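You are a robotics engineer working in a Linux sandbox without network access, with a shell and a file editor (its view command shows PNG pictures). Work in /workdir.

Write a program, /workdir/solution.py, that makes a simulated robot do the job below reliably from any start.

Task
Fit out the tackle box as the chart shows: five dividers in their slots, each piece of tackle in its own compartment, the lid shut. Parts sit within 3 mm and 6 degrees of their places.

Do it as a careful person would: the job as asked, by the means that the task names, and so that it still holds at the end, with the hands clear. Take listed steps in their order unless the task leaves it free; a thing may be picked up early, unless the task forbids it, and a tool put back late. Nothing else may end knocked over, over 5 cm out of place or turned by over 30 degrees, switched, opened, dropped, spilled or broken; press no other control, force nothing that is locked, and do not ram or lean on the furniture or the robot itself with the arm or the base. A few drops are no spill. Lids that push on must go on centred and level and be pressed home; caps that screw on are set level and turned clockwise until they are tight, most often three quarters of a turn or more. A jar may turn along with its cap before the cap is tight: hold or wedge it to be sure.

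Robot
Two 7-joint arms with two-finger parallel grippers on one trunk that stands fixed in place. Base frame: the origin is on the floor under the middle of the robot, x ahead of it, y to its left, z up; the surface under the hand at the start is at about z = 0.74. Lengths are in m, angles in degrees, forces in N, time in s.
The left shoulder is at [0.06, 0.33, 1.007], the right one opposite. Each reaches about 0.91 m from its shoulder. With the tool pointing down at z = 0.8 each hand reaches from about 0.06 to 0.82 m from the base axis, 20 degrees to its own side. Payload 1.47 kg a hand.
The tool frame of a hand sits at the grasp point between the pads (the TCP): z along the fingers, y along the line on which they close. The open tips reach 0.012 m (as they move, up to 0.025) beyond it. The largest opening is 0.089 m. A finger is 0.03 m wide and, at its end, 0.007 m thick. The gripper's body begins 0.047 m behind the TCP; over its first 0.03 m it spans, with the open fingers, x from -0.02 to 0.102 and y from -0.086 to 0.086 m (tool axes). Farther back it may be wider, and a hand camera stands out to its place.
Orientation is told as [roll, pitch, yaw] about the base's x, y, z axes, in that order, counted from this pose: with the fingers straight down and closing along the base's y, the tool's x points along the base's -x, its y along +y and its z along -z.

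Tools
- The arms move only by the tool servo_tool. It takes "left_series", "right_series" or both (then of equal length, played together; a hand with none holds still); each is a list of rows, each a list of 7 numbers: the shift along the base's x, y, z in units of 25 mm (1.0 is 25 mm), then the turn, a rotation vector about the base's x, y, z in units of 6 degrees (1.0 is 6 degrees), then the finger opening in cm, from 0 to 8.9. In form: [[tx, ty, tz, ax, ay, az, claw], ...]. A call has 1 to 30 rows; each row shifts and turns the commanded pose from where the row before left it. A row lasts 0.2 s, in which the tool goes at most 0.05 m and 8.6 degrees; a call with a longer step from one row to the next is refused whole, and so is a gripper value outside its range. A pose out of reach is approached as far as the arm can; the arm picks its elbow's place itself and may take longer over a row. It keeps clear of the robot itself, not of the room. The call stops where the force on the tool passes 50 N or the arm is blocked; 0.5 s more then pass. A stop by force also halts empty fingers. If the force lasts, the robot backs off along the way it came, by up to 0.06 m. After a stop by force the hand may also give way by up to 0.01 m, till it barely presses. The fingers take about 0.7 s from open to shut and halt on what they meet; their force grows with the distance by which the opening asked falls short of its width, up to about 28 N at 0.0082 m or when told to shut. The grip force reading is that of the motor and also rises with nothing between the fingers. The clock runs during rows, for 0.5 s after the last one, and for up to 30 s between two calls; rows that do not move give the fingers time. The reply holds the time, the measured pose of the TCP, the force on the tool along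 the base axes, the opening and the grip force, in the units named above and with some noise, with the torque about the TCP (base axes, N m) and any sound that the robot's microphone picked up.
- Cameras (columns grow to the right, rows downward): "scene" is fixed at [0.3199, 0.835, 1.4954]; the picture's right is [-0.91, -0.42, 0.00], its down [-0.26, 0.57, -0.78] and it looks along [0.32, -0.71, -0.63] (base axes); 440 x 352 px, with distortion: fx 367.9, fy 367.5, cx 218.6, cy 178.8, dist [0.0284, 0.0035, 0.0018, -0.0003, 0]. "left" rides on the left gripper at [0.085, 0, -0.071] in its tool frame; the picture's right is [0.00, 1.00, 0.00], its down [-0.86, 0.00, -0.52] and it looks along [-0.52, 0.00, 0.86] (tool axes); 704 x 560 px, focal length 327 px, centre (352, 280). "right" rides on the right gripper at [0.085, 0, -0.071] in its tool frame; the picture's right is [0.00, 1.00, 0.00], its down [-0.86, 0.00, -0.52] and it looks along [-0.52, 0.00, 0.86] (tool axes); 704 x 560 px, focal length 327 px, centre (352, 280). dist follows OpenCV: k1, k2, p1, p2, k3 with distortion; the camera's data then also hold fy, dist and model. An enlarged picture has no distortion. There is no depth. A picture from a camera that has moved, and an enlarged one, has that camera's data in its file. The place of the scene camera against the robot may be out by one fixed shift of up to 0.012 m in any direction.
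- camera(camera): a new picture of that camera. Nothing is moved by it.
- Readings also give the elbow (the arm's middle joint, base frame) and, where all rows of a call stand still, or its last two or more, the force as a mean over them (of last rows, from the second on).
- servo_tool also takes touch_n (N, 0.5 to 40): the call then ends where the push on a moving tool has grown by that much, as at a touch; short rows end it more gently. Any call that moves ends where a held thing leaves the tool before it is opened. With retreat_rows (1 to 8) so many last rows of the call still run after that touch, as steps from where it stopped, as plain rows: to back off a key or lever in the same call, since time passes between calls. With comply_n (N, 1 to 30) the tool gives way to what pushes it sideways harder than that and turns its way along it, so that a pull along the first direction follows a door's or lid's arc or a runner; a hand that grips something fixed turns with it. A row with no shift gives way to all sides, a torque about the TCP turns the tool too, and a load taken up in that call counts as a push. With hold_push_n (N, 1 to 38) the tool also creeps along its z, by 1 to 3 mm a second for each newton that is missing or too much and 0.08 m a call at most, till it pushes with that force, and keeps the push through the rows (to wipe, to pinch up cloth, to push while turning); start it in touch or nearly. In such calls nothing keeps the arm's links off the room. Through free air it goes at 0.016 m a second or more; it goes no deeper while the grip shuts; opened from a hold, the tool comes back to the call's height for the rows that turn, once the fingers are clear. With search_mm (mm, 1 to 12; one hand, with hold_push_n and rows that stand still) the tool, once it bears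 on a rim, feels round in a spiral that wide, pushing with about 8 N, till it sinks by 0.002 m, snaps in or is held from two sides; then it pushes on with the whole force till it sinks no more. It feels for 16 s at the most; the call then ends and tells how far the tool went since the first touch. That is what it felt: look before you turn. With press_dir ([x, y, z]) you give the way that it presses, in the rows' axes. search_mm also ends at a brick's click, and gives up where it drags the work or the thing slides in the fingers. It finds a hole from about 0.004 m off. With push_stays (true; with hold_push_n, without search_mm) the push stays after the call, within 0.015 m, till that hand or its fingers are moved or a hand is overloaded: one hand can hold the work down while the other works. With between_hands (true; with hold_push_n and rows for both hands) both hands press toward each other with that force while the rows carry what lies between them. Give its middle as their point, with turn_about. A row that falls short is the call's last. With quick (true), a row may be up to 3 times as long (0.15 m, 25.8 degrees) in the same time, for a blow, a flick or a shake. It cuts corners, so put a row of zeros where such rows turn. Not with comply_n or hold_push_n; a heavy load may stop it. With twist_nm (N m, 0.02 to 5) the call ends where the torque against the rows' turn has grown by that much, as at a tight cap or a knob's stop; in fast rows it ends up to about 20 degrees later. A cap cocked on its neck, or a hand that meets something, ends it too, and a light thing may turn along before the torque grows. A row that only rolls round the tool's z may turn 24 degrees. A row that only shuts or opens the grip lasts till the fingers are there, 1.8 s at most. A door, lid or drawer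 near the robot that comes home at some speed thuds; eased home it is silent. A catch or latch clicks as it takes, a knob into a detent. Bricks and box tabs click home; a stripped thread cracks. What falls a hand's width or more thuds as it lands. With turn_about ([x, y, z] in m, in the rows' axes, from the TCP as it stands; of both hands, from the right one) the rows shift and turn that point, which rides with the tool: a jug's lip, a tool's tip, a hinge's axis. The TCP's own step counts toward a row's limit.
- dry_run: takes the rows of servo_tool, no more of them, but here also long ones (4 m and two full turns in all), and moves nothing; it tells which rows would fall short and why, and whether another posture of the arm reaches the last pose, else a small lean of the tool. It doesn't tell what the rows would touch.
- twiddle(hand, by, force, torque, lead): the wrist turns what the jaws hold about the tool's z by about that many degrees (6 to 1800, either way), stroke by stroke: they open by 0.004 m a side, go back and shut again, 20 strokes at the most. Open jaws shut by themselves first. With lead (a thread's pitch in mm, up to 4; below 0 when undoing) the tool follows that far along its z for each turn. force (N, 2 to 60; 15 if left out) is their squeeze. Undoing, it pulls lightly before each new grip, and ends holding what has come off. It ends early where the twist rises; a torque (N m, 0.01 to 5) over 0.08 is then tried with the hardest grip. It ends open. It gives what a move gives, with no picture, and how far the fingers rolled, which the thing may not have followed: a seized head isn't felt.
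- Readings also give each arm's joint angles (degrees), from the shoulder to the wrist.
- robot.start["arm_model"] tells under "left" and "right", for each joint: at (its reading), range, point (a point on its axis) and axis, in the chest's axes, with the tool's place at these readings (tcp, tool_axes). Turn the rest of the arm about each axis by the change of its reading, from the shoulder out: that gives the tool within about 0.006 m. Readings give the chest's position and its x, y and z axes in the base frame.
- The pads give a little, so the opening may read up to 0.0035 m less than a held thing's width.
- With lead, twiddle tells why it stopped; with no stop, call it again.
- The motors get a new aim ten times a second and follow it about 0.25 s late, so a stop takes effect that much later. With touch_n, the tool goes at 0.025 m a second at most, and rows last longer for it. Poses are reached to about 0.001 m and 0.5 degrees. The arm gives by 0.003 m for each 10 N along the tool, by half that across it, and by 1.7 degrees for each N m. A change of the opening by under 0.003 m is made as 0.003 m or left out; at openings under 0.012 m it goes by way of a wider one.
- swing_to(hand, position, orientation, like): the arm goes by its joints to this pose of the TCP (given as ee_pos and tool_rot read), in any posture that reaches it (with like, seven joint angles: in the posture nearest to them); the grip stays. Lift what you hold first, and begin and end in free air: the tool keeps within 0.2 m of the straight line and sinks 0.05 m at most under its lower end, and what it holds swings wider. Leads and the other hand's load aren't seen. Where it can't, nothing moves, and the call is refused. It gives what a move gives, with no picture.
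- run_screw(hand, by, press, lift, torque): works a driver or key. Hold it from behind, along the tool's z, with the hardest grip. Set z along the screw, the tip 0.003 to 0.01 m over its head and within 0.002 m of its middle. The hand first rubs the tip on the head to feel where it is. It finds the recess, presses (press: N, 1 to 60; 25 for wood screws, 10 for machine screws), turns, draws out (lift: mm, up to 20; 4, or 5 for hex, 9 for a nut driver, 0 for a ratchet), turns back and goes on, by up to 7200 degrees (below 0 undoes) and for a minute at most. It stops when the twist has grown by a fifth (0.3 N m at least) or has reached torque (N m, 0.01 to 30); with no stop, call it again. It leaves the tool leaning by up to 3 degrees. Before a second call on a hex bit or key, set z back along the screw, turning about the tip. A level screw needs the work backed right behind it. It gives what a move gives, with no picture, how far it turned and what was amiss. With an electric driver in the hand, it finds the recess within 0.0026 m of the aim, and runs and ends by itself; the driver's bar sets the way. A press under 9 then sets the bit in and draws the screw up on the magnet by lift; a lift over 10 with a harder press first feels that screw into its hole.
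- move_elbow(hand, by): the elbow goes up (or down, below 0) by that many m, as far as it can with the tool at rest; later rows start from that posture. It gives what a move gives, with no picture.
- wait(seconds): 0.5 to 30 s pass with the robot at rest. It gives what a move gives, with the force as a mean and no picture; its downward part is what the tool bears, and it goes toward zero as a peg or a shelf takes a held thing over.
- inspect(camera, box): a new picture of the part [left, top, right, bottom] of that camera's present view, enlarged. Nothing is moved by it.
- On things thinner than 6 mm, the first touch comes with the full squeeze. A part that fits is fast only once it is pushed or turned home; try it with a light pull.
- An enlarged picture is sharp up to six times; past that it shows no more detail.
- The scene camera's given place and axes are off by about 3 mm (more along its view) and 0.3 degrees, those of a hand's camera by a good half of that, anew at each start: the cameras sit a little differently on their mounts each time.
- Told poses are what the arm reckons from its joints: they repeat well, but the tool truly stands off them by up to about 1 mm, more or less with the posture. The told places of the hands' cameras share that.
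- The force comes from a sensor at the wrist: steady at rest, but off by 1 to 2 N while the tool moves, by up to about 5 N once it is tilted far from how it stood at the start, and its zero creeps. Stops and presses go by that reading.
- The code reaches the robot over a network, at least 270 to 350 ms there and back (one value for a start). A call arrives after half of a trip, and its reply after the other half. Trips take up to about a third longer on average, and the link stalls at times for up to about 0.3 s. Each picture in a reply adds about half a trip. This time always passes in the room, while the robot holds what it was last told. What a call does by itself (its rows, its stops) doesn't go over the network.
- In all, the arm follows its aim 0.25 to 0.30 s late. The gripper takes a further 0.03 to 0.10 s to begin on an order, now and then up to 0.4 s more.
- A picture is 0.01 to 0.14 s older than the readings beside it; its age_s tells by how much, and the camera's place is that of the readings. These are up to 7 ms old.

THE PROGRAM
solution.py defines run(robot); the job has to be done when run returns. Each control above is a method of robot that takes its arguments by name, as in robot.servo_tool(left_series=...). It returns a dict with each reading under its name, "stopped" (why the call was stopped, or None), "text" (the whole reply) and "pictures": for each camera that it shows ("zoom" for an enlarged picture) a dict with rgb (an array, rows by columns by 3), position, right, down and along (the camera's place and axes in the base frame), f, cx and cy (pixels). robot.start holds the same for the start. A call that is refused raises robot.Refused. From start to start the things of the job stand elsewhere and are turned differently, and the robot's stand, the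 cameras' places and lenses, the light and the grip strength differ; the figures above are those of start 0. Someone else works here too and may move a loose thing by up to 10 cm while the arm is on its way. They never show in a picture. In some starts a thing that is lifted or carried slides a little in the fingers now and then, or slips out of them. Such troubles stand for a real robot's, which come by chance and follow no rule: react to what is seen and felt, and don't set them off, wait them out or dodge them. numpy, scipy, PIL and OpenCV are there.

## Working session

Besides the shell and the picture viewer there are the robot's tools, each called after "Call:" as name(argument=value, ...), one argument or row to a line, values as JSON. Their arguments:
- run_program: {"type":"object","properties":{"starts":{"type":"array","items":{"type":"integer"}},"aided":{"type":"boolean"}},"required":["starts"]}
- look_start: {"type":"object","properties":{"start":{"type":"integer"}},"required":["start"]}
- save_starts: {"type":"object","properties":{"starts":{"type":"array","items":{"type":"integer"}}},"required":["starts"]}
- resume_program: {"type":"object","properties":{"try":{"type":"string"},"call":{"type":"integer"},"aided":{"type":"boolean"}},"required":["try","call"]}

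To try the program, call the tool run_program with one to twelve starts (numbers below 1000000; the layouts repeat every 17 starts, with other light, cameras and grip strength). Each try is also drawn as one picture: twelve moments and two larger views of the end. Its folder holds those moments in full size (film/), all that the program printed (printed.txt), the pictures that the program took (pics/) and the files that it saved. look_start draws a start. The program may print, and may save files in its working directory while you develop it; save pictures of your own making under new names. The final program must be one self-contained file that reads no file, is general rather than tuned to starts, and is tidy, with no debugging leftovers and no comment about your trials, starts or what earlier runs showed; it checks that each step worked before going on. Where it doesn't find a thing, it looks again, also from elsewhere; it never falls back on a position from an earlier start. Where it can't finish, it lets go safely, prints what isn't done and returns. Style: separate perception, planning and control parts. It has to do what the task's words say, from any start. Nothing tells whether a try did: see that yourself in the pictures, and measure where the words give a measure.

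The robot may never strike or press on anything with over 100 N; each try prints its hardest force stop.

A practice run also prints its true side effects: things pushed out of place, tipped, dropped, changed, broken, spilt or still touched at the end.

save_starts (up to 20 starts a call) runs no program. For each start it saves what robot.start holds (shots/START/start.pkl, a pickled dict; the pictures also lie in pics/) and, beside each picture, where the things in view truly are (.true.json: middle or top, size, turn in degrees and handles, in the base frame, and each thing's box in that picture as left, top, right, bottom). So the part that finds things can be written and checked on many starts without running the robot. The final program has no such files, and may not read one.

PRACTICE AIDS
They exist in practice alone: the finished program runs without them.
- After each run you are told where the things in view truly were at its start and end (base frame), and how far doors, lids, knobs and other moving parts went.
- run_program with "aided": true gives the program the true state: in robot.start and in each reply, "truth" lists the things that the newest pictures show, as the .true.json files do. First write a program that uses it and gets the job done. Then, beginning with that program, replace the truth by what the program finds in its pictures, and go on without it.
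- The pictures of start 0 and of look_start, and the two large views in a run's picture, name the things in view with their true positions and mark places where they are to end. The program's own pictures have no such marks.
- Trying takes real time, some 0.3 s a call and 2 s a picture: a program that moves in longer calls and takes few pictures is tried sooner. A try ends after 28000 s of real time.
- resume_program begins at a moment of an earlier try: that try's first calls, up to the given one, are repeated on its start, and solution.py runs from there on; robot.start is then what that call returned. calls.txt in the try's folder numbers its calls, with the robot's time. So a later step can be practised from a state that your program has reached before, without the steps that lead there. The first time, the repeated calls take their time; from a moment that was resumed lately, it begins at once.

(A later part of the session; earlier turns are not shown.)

```bash
cd /workdir && cat src/q_job.py; cat dev/data.py dev/t_fit.py dev/tk.py dev/t_plan.py dev/t_top.py
```

```text
# ======================================================================================================================
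# The job
# ======================================================================================================================

class Job:
    """The steps of the task in their order, each tried again after a setback."""

    def __init__(self, robot):
        self.rig = Rig(robot)
        self.scene = Scene()
        self.mover = Mover(self.rig, self.scene)
        self.scout = Scout(self.mover)
        self.handler = Handler(self.scout)

    def persist(self, step, *arguments, tries=10):
        """Repeats a step until it tells that its aim is met."""
        self.handler.failed.clear()
        for attempt in range(tries):
            try:
                if step(*arguments, attempt):
                    return True
            except Setback as setback:
                print(f"Setback: {setback}.")
                self.free_hands()
        return False

    def free_hands(self):
        """Sets down whatever the hands still hold, and notes where a lost thing should be looked for."""
        for hand in (self.rig.left, self.rig.right):
            load = hand.load
            if load is not None and hand.holds(load.width):
                try:
                    self.handler.put_on_table(hand, table_rests(self.scene, load.kind, hand.pose.p, any_way_up=True))
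                except Setback as setback:
                    print(f"Setback: {setback}.")
            if hand.load is not None and not hand.holds(load.width):
                hand.load = None
                self.scene.note(None, Sighting(load.kind, (hand.pose @ load.pose).at_height(BOARD_Z), 0.0))

    def get_ready(self, attempt):
        self.scout.find_box()
        self.scout.calibrate(self.rig.left)
        self.scout.read_chart()
        self.scout.survey(self.rig.left, [DIVIDER])
        self.scout.calibrate(self.rig.right)
        self.scout.survey(self.rig.right, TACKLE)
        return True

    def bring(self, thing, rests_in, bearings):
        """Brings a thing to its place in the box and gives the hand that did it and the thing's pose there.

        Where that can't be done in one go, the thing is moved to where it can, and None is given.
        """
        scene, handler = self.scene, self.handler
        hands = sorted((self.rig.left, self.rig.right),
                       key=lambda hand: np.linalg.norm(thing.pose.p - hand.reach.shoulder))
        if not thing.views:
            thing = self.scout.inspect(hands[0], thing)
        for hand in hands:
            plan = handler.choose(hand, thing, rests_in(scene.box))
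            if plan:
                self.mover.post(hand.other, bearings)
                handler.pick(hand, thing, plan[0])
                self.mover.post(hand.other, bearings)
                return hand, handler.put_in_box(hand, rests_in)
        for hand in hands:
            plan = handler.choose(hand, thing, table_rests(scene, thing.kind, thing.pose.p, thing))
            if plan:
                handler.pick(hand, thing, plan[0])
                handler.put_on_table(hand, [plan[1].rest])
                return None
        if not any(handler.shove(hand, thing) for hand in hands):
            handler.failed.clear()
            scene.note(thing, replace(thing, views=()))
            raise Setback(f"no way to take the {thing.kind.name} was found")
        return None

    def fit_divider(self, slot, attempt):
        scene = self.scene
        self.scout.search(DIVIDER)
        thing = min(scene.loose_of(DIVIDER), key=lambda one: (abs(one.pose.R[2, 1]) > 0.5, one.pose.apart(scene.box)[0]))
        done = self.bring(thing, lambda box: slot_rests(box, *slot), (90, 75, 60))
        if done:
            hand, _ = done
            hand.grip(WIDE_OPEN)
            views = self.scout.watch(hand, None, None)
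            if is_seated(views, divider_seat(scene.box, *slot), scene.screens()):
                scene.seated.add(slot)
            else:
                raise Setback("the divider isn't seen in its slot")
        return slot in scene.seated

    def pack(self, kind, attempt):
        scene, cell = self.scene, self.scene.chart.compartments[kind]
        self.scout.search(kind)
        done = self.bring(scene.loose_of(kind)[0], lambda box: compartment_rests(box, cell, kind, attempt > 5),
                          (60, 72, 50, 85))
        if done:
            hand, pose = done
            local = scene.box.inverse() @ pose
            views = self.scout.views_of_box(hand, scene.box.apply(cell.middle))
            seen = sight_in_box(views, kind, scene.box @ local, scene.screens())
            if seen and lies_in(seen, scene.box, cell):
                scene.packed.add(kind)
            else:
                scene.note(None, seen and replace(seen, views=()))
                raise Setback(f"the {kind.name} isn't seen in its compartment")
        return kind in scene.packed

    def shut(self, attempt):
        self.look_at_lid()
        if self.scene.lid > 2:
            self.handler.shut_lid()
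            self.look_at_lid()
        return self.scene.lid <= 2

    def look_at_lid(self):
        for hand in (self.rig.left, self.rig.right):
            self.mover.post(hand, (60, 72, 50, 85, 90, 75))
        views = [self.scout.check_box(hand)[0] for hand in (self.rig.left, self.rig.right)]
        angle = lid_angle(views, self.scene.box)
        if angle is None:
            raise Setback("the lid's tab isn't in sight")
        self.scene.lid = angle

    def do(self):
        scene = self.scene
        if not self.persist(self.get_ready, tries=3):
            return
        for slot in sorted(scene.chart.slots, key=lambda slot: -slot[1]):
            self.persist(self.fit_divider, slot)
        for kind in TACKLE:
            self.persist(self.pack, kind)
        if not self.undone()[:-1]:
            self.persist(self.shut, tries=4)

    def undone(self):
        scene = self.scene
        if scene.chart is None:
            return ["all of the job"]
        return ([f"the divider in lane {lane + 1}, slot {slot}" for lane, slot in scene.chart.slots
                 if (lane, slot) not in scene.seated]
                + [f"the {kind.name}" for kind in TACKLE if kind not in scene.packed]
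                + (["the lid"] if scene.lid > 2 else []))

    def finish(self):
        self.free_hands()
        for hand in (self.rig.left, self.rig.right):
            try:
                self.mover.park(hand)
            except Setback as setback:
                print(f"Setback: {setback}.")
        undone = self.undone()
        print(f"Not done: {'; '.join(undone)}." if undone else "The tackle box is fitted out and shut.")


def run(robot):
    job = Job(robot)
    try:
        job.do()
    finally:
        job.finish()
import sys,glob,pickle; sys.path.insert(0,'/workdir/dev')
from lib import *
from vis import load
def loadv(f):
    d=pickle.load(open(f,'rb'))
    if 'white' in d: w=d['white']
    else:
        s=int(f.split('_start')[1].split('/')[0]); n=f.split('/')[-1]
        w=white_point(load(f'/workdir/shots/{s}/pics/000_'+('left' if n.startswith(('Ls','div','hover','heldL')) else 'right')+'.png'))
    if 'hands' in d: hands=[Block(Pose(p,R),h) for p,R,h in d['hands']]
    else: hands=[b.moved(Pose(*d['tool'])) for b in finger_blocks(d['gap'])+body_blocks(d['gap'])]
    v=View(d['pic'],Pose(),w,hands); v.d=d; return v
def tr(v,name):
    r=[t for t in v.d['truth'] if name in t['name']]; return r[0] if r else None
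def save(n,im): cv2.imwrite(n,np.ascontiguousarray((np.clip(im,0,1)*255).astype(np.uint8)[:,:,::-1]))
NAMES=['minnow','pencil','crank','popper','sinker','tub','float','spool']
def rectv(v,c,yaw,w,h,res):
    u,t=np.meshgrid((np.arange(int(w/res))+.5)*res-w/2,(np.arange(int(h/res))+.5)*res-h/2)
    X=level_pose(*c,yaw).apply(np.stack([u,-t,0*u],-1)); q=v.project(X).astype(np.float32)
    return cv2.remap(v.rgb,q[...,0],q[...,1],cv2.INTER_CUBIC)
import sys,time; sys.path.insert(0,'dev')
from data import *
K=dict(zip(NAMES,(MINNOW,PENCIL,CRANK,POPPER,SINKER,TUB,FLOAT,SPOOL)))
def draw(v,kind,pose,reach=0.004,size=0.06,px=200):
    im=(np.clip(v.rgb,0,1)*255).astype(np.uint8).copy(); q=v.project(pose.p); r=size*v.focal/v.depth(pose.p); k=px/2/r
    M=np.array([[k,0,px/2-k*q[0]],[0,k,px/2-k*q[1]]]); im=cv2.warpAffine(im,M,(px,px),flags=cv2.INTER_CUBIC)
    for o in outlines(v,kind,pose): cv2.polylines(im,[np.round((o*k+M[:,2])*8).astype(np.int32)],True,(0,255,255),1,cv2.LINE_AA,3)
    for p in border(v,kind,pose,reach,()): cv2.circle(im,tuple(np.round(p*k+M[:,2]).astype(int).tolist()),0,(255,0,0),2)
    return im
if __name__=='__main__':
  rows=[]
  for s in (0,1,4,6):
    row=[]
    for n,kind in K.items():
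        V=[loadv(f) for f in sorted(glob.glob(f'runs/007_start{s}/{n}[01].pkl'))]; t=tr(V[0],n); c=np.array(t['centre'])
        g=level_pose(*c,t['yaw']+180)
        if n=='tub' and t['tilt']>45: continue
        t0=time.time(); r=fit_thing(V,kind,g.shifted([0.003,-0.002,0.003]).turned([0,0,5]),np.array([20,20,8,3 if kind.form=='long' else 10,10,30.]))
        print(s,n,((r.pose.p-c)*1000).round(1),'yaw',round(wrap(r.pose.yaw-g.yaw),1),'tilt',round(np.degrees(np.arccos(r.pose.R[2,2]))),t['tilt'],'m',round(r.match,2),'%.2fs'%(time.time()-t0))
        row.append(np.vstack([draw(v,kind,r.pose,size=max(kind.half)*1.2+0.005) for v in (V+V)[:2]]))
    rows.append(np.hstack((row+[row[0]*0]*8)[:8]))
  save('dev/a.png',np.vstack(rows)/255)
import sys,pickle,cv2,numpy as np
out=sys.argv[1]; cols=int(sys.argv[2]); sc=float(sys.argv[3]); ims=[]
for f in sys.argv[4:]:
    im=pickle.load(open(f,'rb'))['pic']['rgb'][:,:,::-1]; im=cv2.resize(im,(int(704*sc),int(560*sc)),interpolation=cv2.INTER_AREA if sc<1 else cv2.INTER_CUBIC)
    cv2.putText(im,f.split('/')[-1][:-4],(5,18),0,0.55,(0,255,255),1); ims.append(im)
while len(ims)%cols: ims.append(np.zeros_like(ims[0]))
cv2.imwrite(out,np.vstack([np.hstack(ims[i:i+cols]) for i in range(0,len(ims),cols)]))
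import sys,time; sys.path.insert(0,'dev')
from t_fit import *
from truth import truth
CELLS={MINNOW:(2,0,3),PENCIL:(2,3,6),CRANK:(1,0,2),POPPER:(1,2,5),SINKER:(1,5,6),TUB:(0,0,1),FLOAT:(0,1,4),SPOOL:(0,4,6)}
SL=[(0,1),(0,4),(1,2),(1,5),(2,3)]
def scene_of(s):
    T=truth(s); g=lambda n:[t for t in T if n in t['name']]
    b=[t for t in T if t['name']=='tackle box'][0]; sc=Scene(level_pose(*b['centre'][:2],RIM_Z,b['yaw']+90))
    for t in g('tackle board'): sc.board=level_pose(*t['centre'][:2],.746,t['yaw']+90)
    for t in g('divider board'): sc.rack=level_pose(*t['centre'][:2],.746,t['yaw']+90)
    for n,k in K.items():
        for t in g(n)[:1]:
            p=level_pose(*t['centre'],t['yaw']+180)
            if k.form=='round': p=p@Pose(R=turn([t['tilt'],0,0]))
            sc.loose.append(Sighting(k,p,1))
    if sc.rack: sc.loose+=[Sighting(DIVIDER,p,1) for p in rack_places(sc.rack)]
    return sc
def d(c,g,r):
    l=lambda t:'%d/%d'%(lean_and_yaw(t.R)[1],angle_between(t.R[:,2],-UP))
    return 'c%.0f %s>%s d%.0f'%(c,l(g.tool),l(r.tool),1000*((r.tool@g.held).p[2]-r.rest.pose.p[2]))
if __name__=='__main__':
  for s in range(17):
    st=pickle.load(open(f'shots/{s}/start.pkl','rb')); R={x:Reach.of(st,x) for x in ('left','right')}; sc=scene_of(s); out=[]; t0=time.time()
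    for th,sl in zip(sc.loose_of(DIVIDER),SL):
        p=next(plan_transfers(R['left'],th,slot_rests(sc.box,*sl),sc.obstacles(th)),None); out.append('%.0f'%p[0] if p else 'NONE')
    sc.seated=set(SL); out=['div '+','.join(out)]
    for th in sc.loose:
        if th.kind is DIVIDER: continue
        p=next(plan_transfers(R['right'],th,compartment_rests(sc.box,Compartment(*CELLS[th.kind]),th.kind),sc.obstacles(th)),None)
        out.append(th.kind.name[:3]+' '+((d(p[0],*p[1]) if p[0]>22 or s==0 else '%.0f'%p[0]) if p else 'NONE'))
    print(s,'%.0fs'%(time.time()-t0),' | '.join(out))
import sys; sys.path.insert(0,'dev')
from t_plan import *
def top(sc,px=1000,extra=()):
    im=np.full((480,620,3),255,np.uint8); f=lambda P:np.round(np.column_stack([(0.04-P[:,1])*px,(0.82-P[:,0])*px])*8).astype(np.int32)
    for o in sc.obstacles()[1:]+list(extra):
        if isinstance(o,Block): cv2.polylines(im,[cv2.convexHull(f(o.corners()))],True,(120,120,120),1,cv2.LINE_AA,3)
        else:
            for p in o.kind.parts: cv2.polylines(im,[cv2.convexHull(f(o.pose.apply(p)))],True,(200,0,0),1,cv2.LINE_AA,3)
            cv2.putText(im,o.kind.name[:3]+' %d'%(1000*o.pose.p[2]-740),tuple((f(o.pose.p[None])[0]//8).tolist()),0,.45,(0,0,200),1)
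    return im
if __name__=='__main__':
    ims=[top(scene_of(s)) for s in (0,3,11,15)]
    save('dev/a.png',np.vstack([np.hstack(ims[:2]),np.hstack(ims[2:])])/255)
    for s,n in ((3,'minnow'),(11,'popper'),(15,'popper'),(15,'float')): print([(t['centre'],t['yaw'],t['tilt']) for t in truth(s) if n in t['name']])
```

```bash
cd /workdir && wc runs/008_start2/log.txt && cut -c1-260 runs/008_start2/log.txt | head -150
```

```text
  767 14446 79060 runs/008_start2/log.txt
[1 3s]   reply ["right joints allow a turn about the tool's z of: [360.0, -90.0]"]
[2 4s]   reply ["left joints allow a turn about the tool's z of: [30.0, -320.0]"]
[4 7s]   reply ["left joints allow a turn about the tool's z of: [30.0, -320.0]"]
[6 10s]   reply ["left joints allow a turn about the tool's z of: [80.0, -270.0]"]
[8 14s]   reply ["left joints allow a turn about the tool's z of: [160.0, -190.0]"]
[9 14s] cal left [ 0.0009 -0.0023 -0.0006] [-0.03  0.03 -0.16] [0.5172 0.0126 0.776 ] 4.6
[10 19s]   reply ["left joints allow a turn about the tool's z of: [50.0, -360.0]"]
[12 21s]   reply ["left joints allow a turn about the tool's z of: [30.0, -360.0]"]
[14 24s]   reply ["left joints allow a turn about the tool's z of: [80.0, -360.0]"]
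[15 24s] chart [(0, 1), (0, 4), (1, 2), (1, 5), (2, 3)] [(2, 0, 1), (2, 3, 1), (1, 0, 1), (1, 2, 1), (1, 5, 1), (0, 0, 1), (0, 1, 1), (0, 4, 1)] [0.733 0.367 0.873]
[16 27s]   reply ["left joints allow a turn about the tool's z of: [120.0, -360.0]"]
[18 31s]   reply ["left joints allow a turn about the tool's z of: [90.0, -360.0]"]
[20 33s]   reply ["left joints allow a turn about the tool's z of: [50.0, -330.0]"]
[22 37s]   reply ["left joints allow a turn about the tool's z of: [70.0, -310.0]"]
[24 40s]   reply ["left joints allow a turn about the tool's z of: [40.0, -330.0]"]
[25 40s] survey left [('div', 0.62, [0.5, 0.23, 0.768]), ('div', 0.58, [0.506, 0.27, 0.768]), ('div', 0.59, [0.515, 0.307, 0.768]), ('div', 0.62, [0.521, 0.347, 0.768])] board None rack [0.507 0.268 0.746] 423
[26 52s]   reply ["left joints allow a turn about the tool's z of: [90.0, -360.0]"]
[27 56s]   reply ["right joints allow a turn about the tool's z of: [360.0, -20.0]"]
[29 60s]   reply ["right joints allow a turn about the tool's z of: [300.0, -70.0]"]
[31 63s]   reply ["right joints allow a turn about the tool's z of: [230.0, -150.0]"]
[32 63s] cal right [-0.0004 -0.0006  0.0013] [-0.08 -0.19  0.42] [0.5184 0.0141 0.776 ] 4.6
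[33 68s]   reply ["right joints allow a turn about the tool's z of: [360.0, -30.0]"]
[35 71s]   reply ["right joints allow a turn about the tool's z of: [360.0, 0.0]"]
[37 73s]   reply ["right joints allow a turn about the tool's z of: [330.0, -20.0]"]
[39 76s]   reply ["right joints allow a turn about the tool's z of: [310.0, -70.0]"]
[41 78s]   reply ["right joints allow a turn about the tool's z of: [340.0, -40.0]"]
[42 78s] survey right [('min', 0.86, [0.434, -0.438, 0.751]), ('pen', 0.91, [0.49, -0.234, 0.762]), ('cra', 0.87, [0.479, -0.354, 0.761]), ('pop', 0.85, [0.378, -0.09, 0.754]), ('sin', 0.81, [0.532, -0.355, 0.766]), ('bea', 0.89, [0.43, -0.182, 0.765]), ('flo'
[43 78s] choose left divider [0.5   0.23  0.791] y169 l0 open 21/3 -> [ 0.524 -0.061  0.782] y-175 l0 drop 0
[45 98s]   reply ["right joints allow a turn about the tool's z of: [160.0, -250.0]"]
[46 100s]   reply ["right joints allow a turn about the tool's z of: [110.0, -300.0]"]
[47 105s]   reply ["left joints allow a turn about the tool's z of: [170.0, -180.0]"]
[48 105s] confirm divider m0.59 err [-1.1 -0.3  0.5] yaw -3 tilt 0/0
[49 107s]   reply ["left joints allow a turn about the tool's z of: [170.0, -180.0]"]
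[50 109s]   reply ["left joints allow a turn about the tool's z of: [170.0, -220.0]"]
[51 111s]   reply ["left joints allow a turn about the tool's z of: [170.0, -220.0]"]
[52 112s]   reply ["left joints allow a turn about the tool's z of: [170.0, -220.0]"]
[53 114s]   reply ["left joints allow a turn about the tool's z of: [170.0, -220.0]"]
[53 114s] picked gap 0.0029
[54 117s]   reply ["left joints allow a turn about the tool's z of: [250.0, -160.0]"]
[57 117s] in_hand True err [-1.3 -1.1  1. ] yaw 1 tilt 0/0 moved 2.9mm 0.3deg gap 0.0029 box [0.5171 0.0122 0.7762]
[58 125s]   reply ["left joints allow a turn about the tool's z of: [250.0, -160.0]", "stopped in row 27 (left hand): the force on the tool changed by as much as was asked; the commanded pose now lies on the row's line, as far along as the tool got"]
[58 125s] let go [ 0.523 -0.062  0.788] y-176 l0 F [0.0, -0.2, 0.5]
[59 126s]   reply ["left joints allow a turn about the tool's z of: [250.0, -160.0]"]
[60 128s]   reply ["left joints allow a turn about the tool's z of: [250.0, -160.0]"]
[61 130s]   reply ["left joints allow a turn about the tool's z of: [250.0, -160.0]"]
[63 130s] seated True err [-1.5 -1.6 -0.5] yaw 0 tilt 0/0 [62, 63]
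[64 130s] choose left divider [0.506 0.27  0.791] y169 l0 open 21/3 -> [ 0.466 -0.029  0.782] y-176 l0 drop 0
[65 134s]   reply ["left joints allow a turn about the tool's z of: [170.0, -220.0]"]
[66 134s] confirm divider None
[66 134s] PRINT Setback: the divider has moved.
[68 136s]   reply ["left joints allow a turn about the tool's z of: [180.0, -170.0]"]
[71 140s]   reply ["left joints allow a turn about the tool's z of: [280.0, -70.0]"]
[72 140s] inspect divider m0.83 err [-1.2 -4.4 -4.5] yaw -1 tilt 10/0 [69, 72]
[73 140s] choose left divider [0.488 0.192 0.787] y165 l10 open 21/3 -> [ 0.47  -0.029  0.784] y4 l1 drop 0
[74 145s]   reply ["left joints allow a turn about the tool's z of: [160.0, -190.0]"]
[75 145s] confirm divider m0.78 err [-1.5 -4.1 -4.5] yaw 0 tilt 10/0
[76 147s]   reply ["left joints allow a turn about the tool's z of: [160.0, -190.0]"]
[77 149s]   reply ["left joints allow a turn about the tool's z of: [160.0, -220.0]"]
[78 151s]   reply ["left joints allow a turn about the tool's z of: [160.0, -220.0]"]
[79 152s]   reply ["left joints allow a turn about the tool's z of: [160.0, -220.0]"]
[80 154s]   reply ["left joints allow a turn about the tool's z of: [160.0, -220.0]"]
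[80 154s] picked gap 0.0029
[81 160s]   reply ["left joints allow a turn about the tool's z of: [80.0, -340.0]"]
[84 160s] in_hand True err [-0.7 -0.5  1.2] yaw 1 tilt 1/1 moved 6.4mm 1.1deg gap 0.0029 box [0.5169 0.0127 0.7765]
[85 167s]   reply ["left joints allow a turn about the tool's z of: [260.0, -170.0]"]
[88 167s] in_hand True err [-0.9 -0.7  0.4] yaw -1 tilt 1/0 moved 1.6mm 1.5deg gap 0.0029 box [0.5163 0.0123 0.776 ]
[89 174s]   reply ["left joints allow a turn about the tool's z of: [80.0, -340.0]"]
[92 174s] in_hand True err [-0.2 -1.1  0.9] yaw -0 tilt 0/1 moved 1.0mm 0.9deg gap 0.0029 box [0.5171 0.0126 0.7763]
[93 182s]   reply ["left joints allow a turn about the tool's z of: [260.0, -160.0]"]
[96 182s] in_hand True err [-0.3 -0.7  0.6] yaw -0 tilt 0/1 moved 0.9mm 1.0deg gap 0.0029 box [0.5165 0.0125 0.7759]
[96 182s] PRINT Setback: the divider couldn't be lined up with its place.
[97 187s]   reply ["left joints allow a turn about the tool's z of: [180.0, -210.0]"]
[98 189s]   reply ["left joints allow a turn about the tool's z of: [180.0, -210.0]", "stopped in row 6 (left hand): the force on the tool changed by as much as was asked; the commanded pose now lies on the row's line, as far along as the tool got"]
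[98 189s] let go [0.488 0.191 0.795] y170 l1 F [-0.2, 0.0, 0.3]
[99 190s]   reply ["left joints allow a turn about the tool's z of: [180.0, -210.0]"]
[100 192s]   reply ["left joints allow a turn about the tool's z of: [180.0, -210.0]"]
[100 192s] PRINT set down divider [0.492 0.19  0.776]
[102 195s]   reply ["left joints allow a turn about the tool's z of: [190.0, -200.0]"]
[105 199s]   reply ["left joints allow a turn about the tool's z of: [270.0, -120.0]"]
[106 199s] inspect divider m0.72 err [-0.6  0.7 -3.1] yaw -1 tilt 7/0 [103, 106]
[107 199s] choose left divider [0.508 0.262 0.787] y166 l6 open 21/3 -> [ 0.464 -0.029  0.782] y5 l4 drop 0
[108 204s]   reply ["left joints allow a turn about the tool's z of: [170.0, -220.0]"]
[109 204s] confirm divider m0.64 err [-0.6  0.7 -3.1] yaw -2 tilt 7/0
[110 206s]   reply ["left joints allow a turn about the tool's z of: [170.0, -220.0]"]
[111 208s]   reply ["left joints allow a turn about the tool's z of: [180.0, -220.0]"]
[112 210s]   reply ["left joints allow a turn about the tool's z of: [180.0, -220.0]"]
[113 212s]   reply ["left joints allow a turn about the tool's z of: [180.0, -220.0]"]
[114 214s]   reply ["left joints allow a turn about the tool's z of: [170.0, -220.0]"]
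[114 214s] picked gap 0.0029
[115 219s]   reply ["left joints allow a turn about the tool's z of: [50.0, -340.0]"]
[118 219s] in_hand True err [ 0.1 -0.1  0.7] yaw -0 tilt 5/5 moved 4.1mm 4.7deg gap 0.0029 box [0.5171 0.0129 0.7762]
[119 222s]   reply ["left joints allow a turn about the tool's z of: [40.0, -350.0]"]
[122 222s] in_hand True err [-0.3 -1.   1.3] yaw -1 tilt 1/0 moved 0.7mm 1.2deg gap 0.0029 box [0.5171 0.0124 0.7762]
[123 229s]   reply ["left joints allow a turn about the tool's z of: [230.0, -160.0]"]
[126 229s] in_hand True err [-0.7  0.   0.2] yaw -1 tilt 1/1 moved 0.8mm 1.3deg gap 0.0029 box [0.5165 0.0125 0.7763]
[127 237s]   reply ["left joints allow a turn about the tool's z of: [80.0, -340.0]"]
[130 237s] in_hand True err [-0.7 -1.   0.7] yaw -1 tilt 1/0 moved 0.8mm 1.0deg gap 0.0029 box [0.517  0.0126 0.7764]
[131 244s]   reply ["left joints allow a turn about the tool's z of: [80.0, -350.0]"]
[131 244s] let go [ 0.467 -0.029  0.78 ] y4 l1 F [-1.0, 0.5, 2.8]
[132 246s]   reply ["left joints allow a turn about the tool's z of: [80.0, -350.0]"]
[133 248s]   reply ["left joints allow a turn about the tool's z of: [40.0, -340.0]"]
[134 249s]   reply ["left joints allow a turn about the tool's z of: [40.0, -340.0]"]
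[136 249s] seated False err [-0.9 -0.5 -0.1] yaw -1 tilt 0/0 [135, 136]
[136 249s] PRINT Setback: the divider isn't seen in its slot.
[137 249s] choose left divider [0.515 0.307 0.791] y169 l0 open 21/3 -> [ 0.465 -0.03   0.782] y-176 l0 drop 0
[138 256s]   reply ["left joints allow a turn about the tool's z of: [160.0, -220.0]"]
[139 256s] confirm divider m0.62 err [-3.3  0.2 -0.5] yaw 1 tilt 0/9
[140 258s]   reply ["left joints allow a turn about the tool's z of: [160.0, -220.0]"]
[141 261s]   reply ["left joints allow a turn about the tool's z of: [160.0, -220.0]"]
[142 263s]   reply ["left joints allow a turn about the tool's z of: [170.0, -230.0]"]
[143 264s]   reply ["left joints allow a turn about the tool's z of: [170.0, -230.0]"]
[144 266s]   reply ["left joints allow a turn about the tool's z of: [160.0, -220.0]"]
[144 266s] picked gap 0.0029
[145 269s]   reply ["left joints allow a turn about the tool's z of: [260.0, -160.0]"]
[148 269s] in_hand True err [-0.9 -0.6  0.5] yaw -1 tilt 0/0 moved 1.9mm 0.9deg gap 0.0029 box [0.5155 0.0119 0.776 ]
[149 275s]   reply ["left joints allow a turn about the tool's z of: [260.0, -160.0]", "stopped in row 18 (left hand): the force on the tool changed by as much as was asked; the commanded pose now lies on the row's line, as far along as the tool got"]
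[150 276s]   reply ["left joints allow a turn about the tool's z of: [230.0, -160.0]"]
[151 277s]   reply ["left joints allow a turn about the tool's z of: [260.0, -160.0]"]
[154 277s] in_hand True err [-0.2 -0.3  0.2] yaw -1 tilt 0/0 moved 1.2mm 0.5deg gap 0.0029 box [0.5157 0.0118 0.7761]
[155 284s]   reply ["left joints allow a turn about the tool's z of: [260.0, -160.0]", "stopped in row 21 (left hand): the force on the tool changed by as much as was asked; the commanded pose now lies on the row's line, as far along as the tool got"]
[156 285s]   reply ["left joints allow a turn about the tool's z of: [260.0, -160.0]"]
[157 286s]   reply ["left joints allow a turn about the tool's z of: [260.0, -160.0]"]
[160 286s] in_hand True err [-0.9 -0.3 -0.1] yaw -1 tilt 0/0 moved 0.7mm 0.4deg gap 0.0029 box [0.5155 0.0118 0.7762]
[161 293s]   reply ["left joints allow a turn about the tool's z of: [260.0, -160.0]", "stopped in row 20 (left hand): the force on the tool changed by as much as was asked; the commanded pose now lies on the row's line, as far along as the tool got"]
[162 294s]   reply ["left joints allow a turn about the tool's z of: [260.0, -160.0]"]
[163 295s]   reply ["left joints allow a turn about the tool's z of: [260.0, -160.0]"]
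[166 295s] in_hand True err [-0.2 -0.  -0.3] yaw -1 tilt 1/1 moved 0.4mm 0.5deg gap 0.0029 box [0.5154 0.0117 0.7758]
[167 302s]   reply ["left joints allow a turn about the tool's z of: [260.0, -160.0]", "stopped in row 21 (left hand): the force on the tool changed by as much as was asked; the commanded pose now lies on the row's line, as far along as the tool got"]
[168 303s]   reply ["left joints allow a turn about the tool's z of: [260.0, -160.0]"]
[168 303s] PRINT Setback: the divider didn't go in.
[169 306s]   reply ["left joints allow a turn about the tool's z of: [180.0, -210.0]"]
[170 308s]   reply ["left joints allow a turn about the tool's z of: [180.0, -210.0]", "stopped in row 6 (left hand): the force on the tool changed by as much as was asked; the commanded pose now lies on the row's line, as far along as the tool got"]
[170 308s] let go [0.49  0.19  0.799] y170 l1 F [0.0, -0.1, -0.1]
[171 310s]   reply ["left joints allow a turn about the tool's z of: [180.0, -210.0]"]
[172 312s]   reply ["left joints allow a turn about the tool's z of: [180.0, -210.0]"]
[172 312s] PRINT set down divider [0.492 0.189 0.775]
[174 314s]   reply ["left joints allow a turn about the tool's z of: [190.0, -160.0]"]
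[177 319s]   reply ["left joints allow a turn about the tool's z of: [100.0, -250.0]"]
[180 325s]   reply ["left joints allow a turn about the tool's z of: [230.0, -110.0]"]
[181 325s] inspect divider m0.71 err [-0.3 -0.5  0.5] yaw 0 tilt 0/0 [178, 181]
[182 325s] choose left divider [0.494 0.189 0.791] y168 l0 open 21/3 -> [ 0.464 -0.03   0.782] y4 l0 drop 0
[183 328s]   reply ["left joints allow a turn about the tool's z of: [180.0, -210.0]"]
[184 328s] confirm divider m0.67 err [-0.5 -0.9  0.5] yaw -1 tilt 0/0
[185 330s]   reply ["left joints allow a turn about the tool's z of: [180.0, -210.0]"]
[186 333s]   reply ["left joints allow a turn about the tool's z of: [180.0, -210.0]"]
[187 335s]   reply ["left joints allow a turn about the tool's z of: [180.0, -210.0]"]
[188 336s]   reply ["left joints allow a turn about the tool's z of: [180.0, -210.0]"]
[189 338s]   reply ["left joints allow a turn about the tool's z of: [180.0, -180.0]"]
[189 338s] picked gap 0.0029
[190 343s]   reply ["left joints allow a turn about the tool's z of: [80.0, -350.0]"]
```

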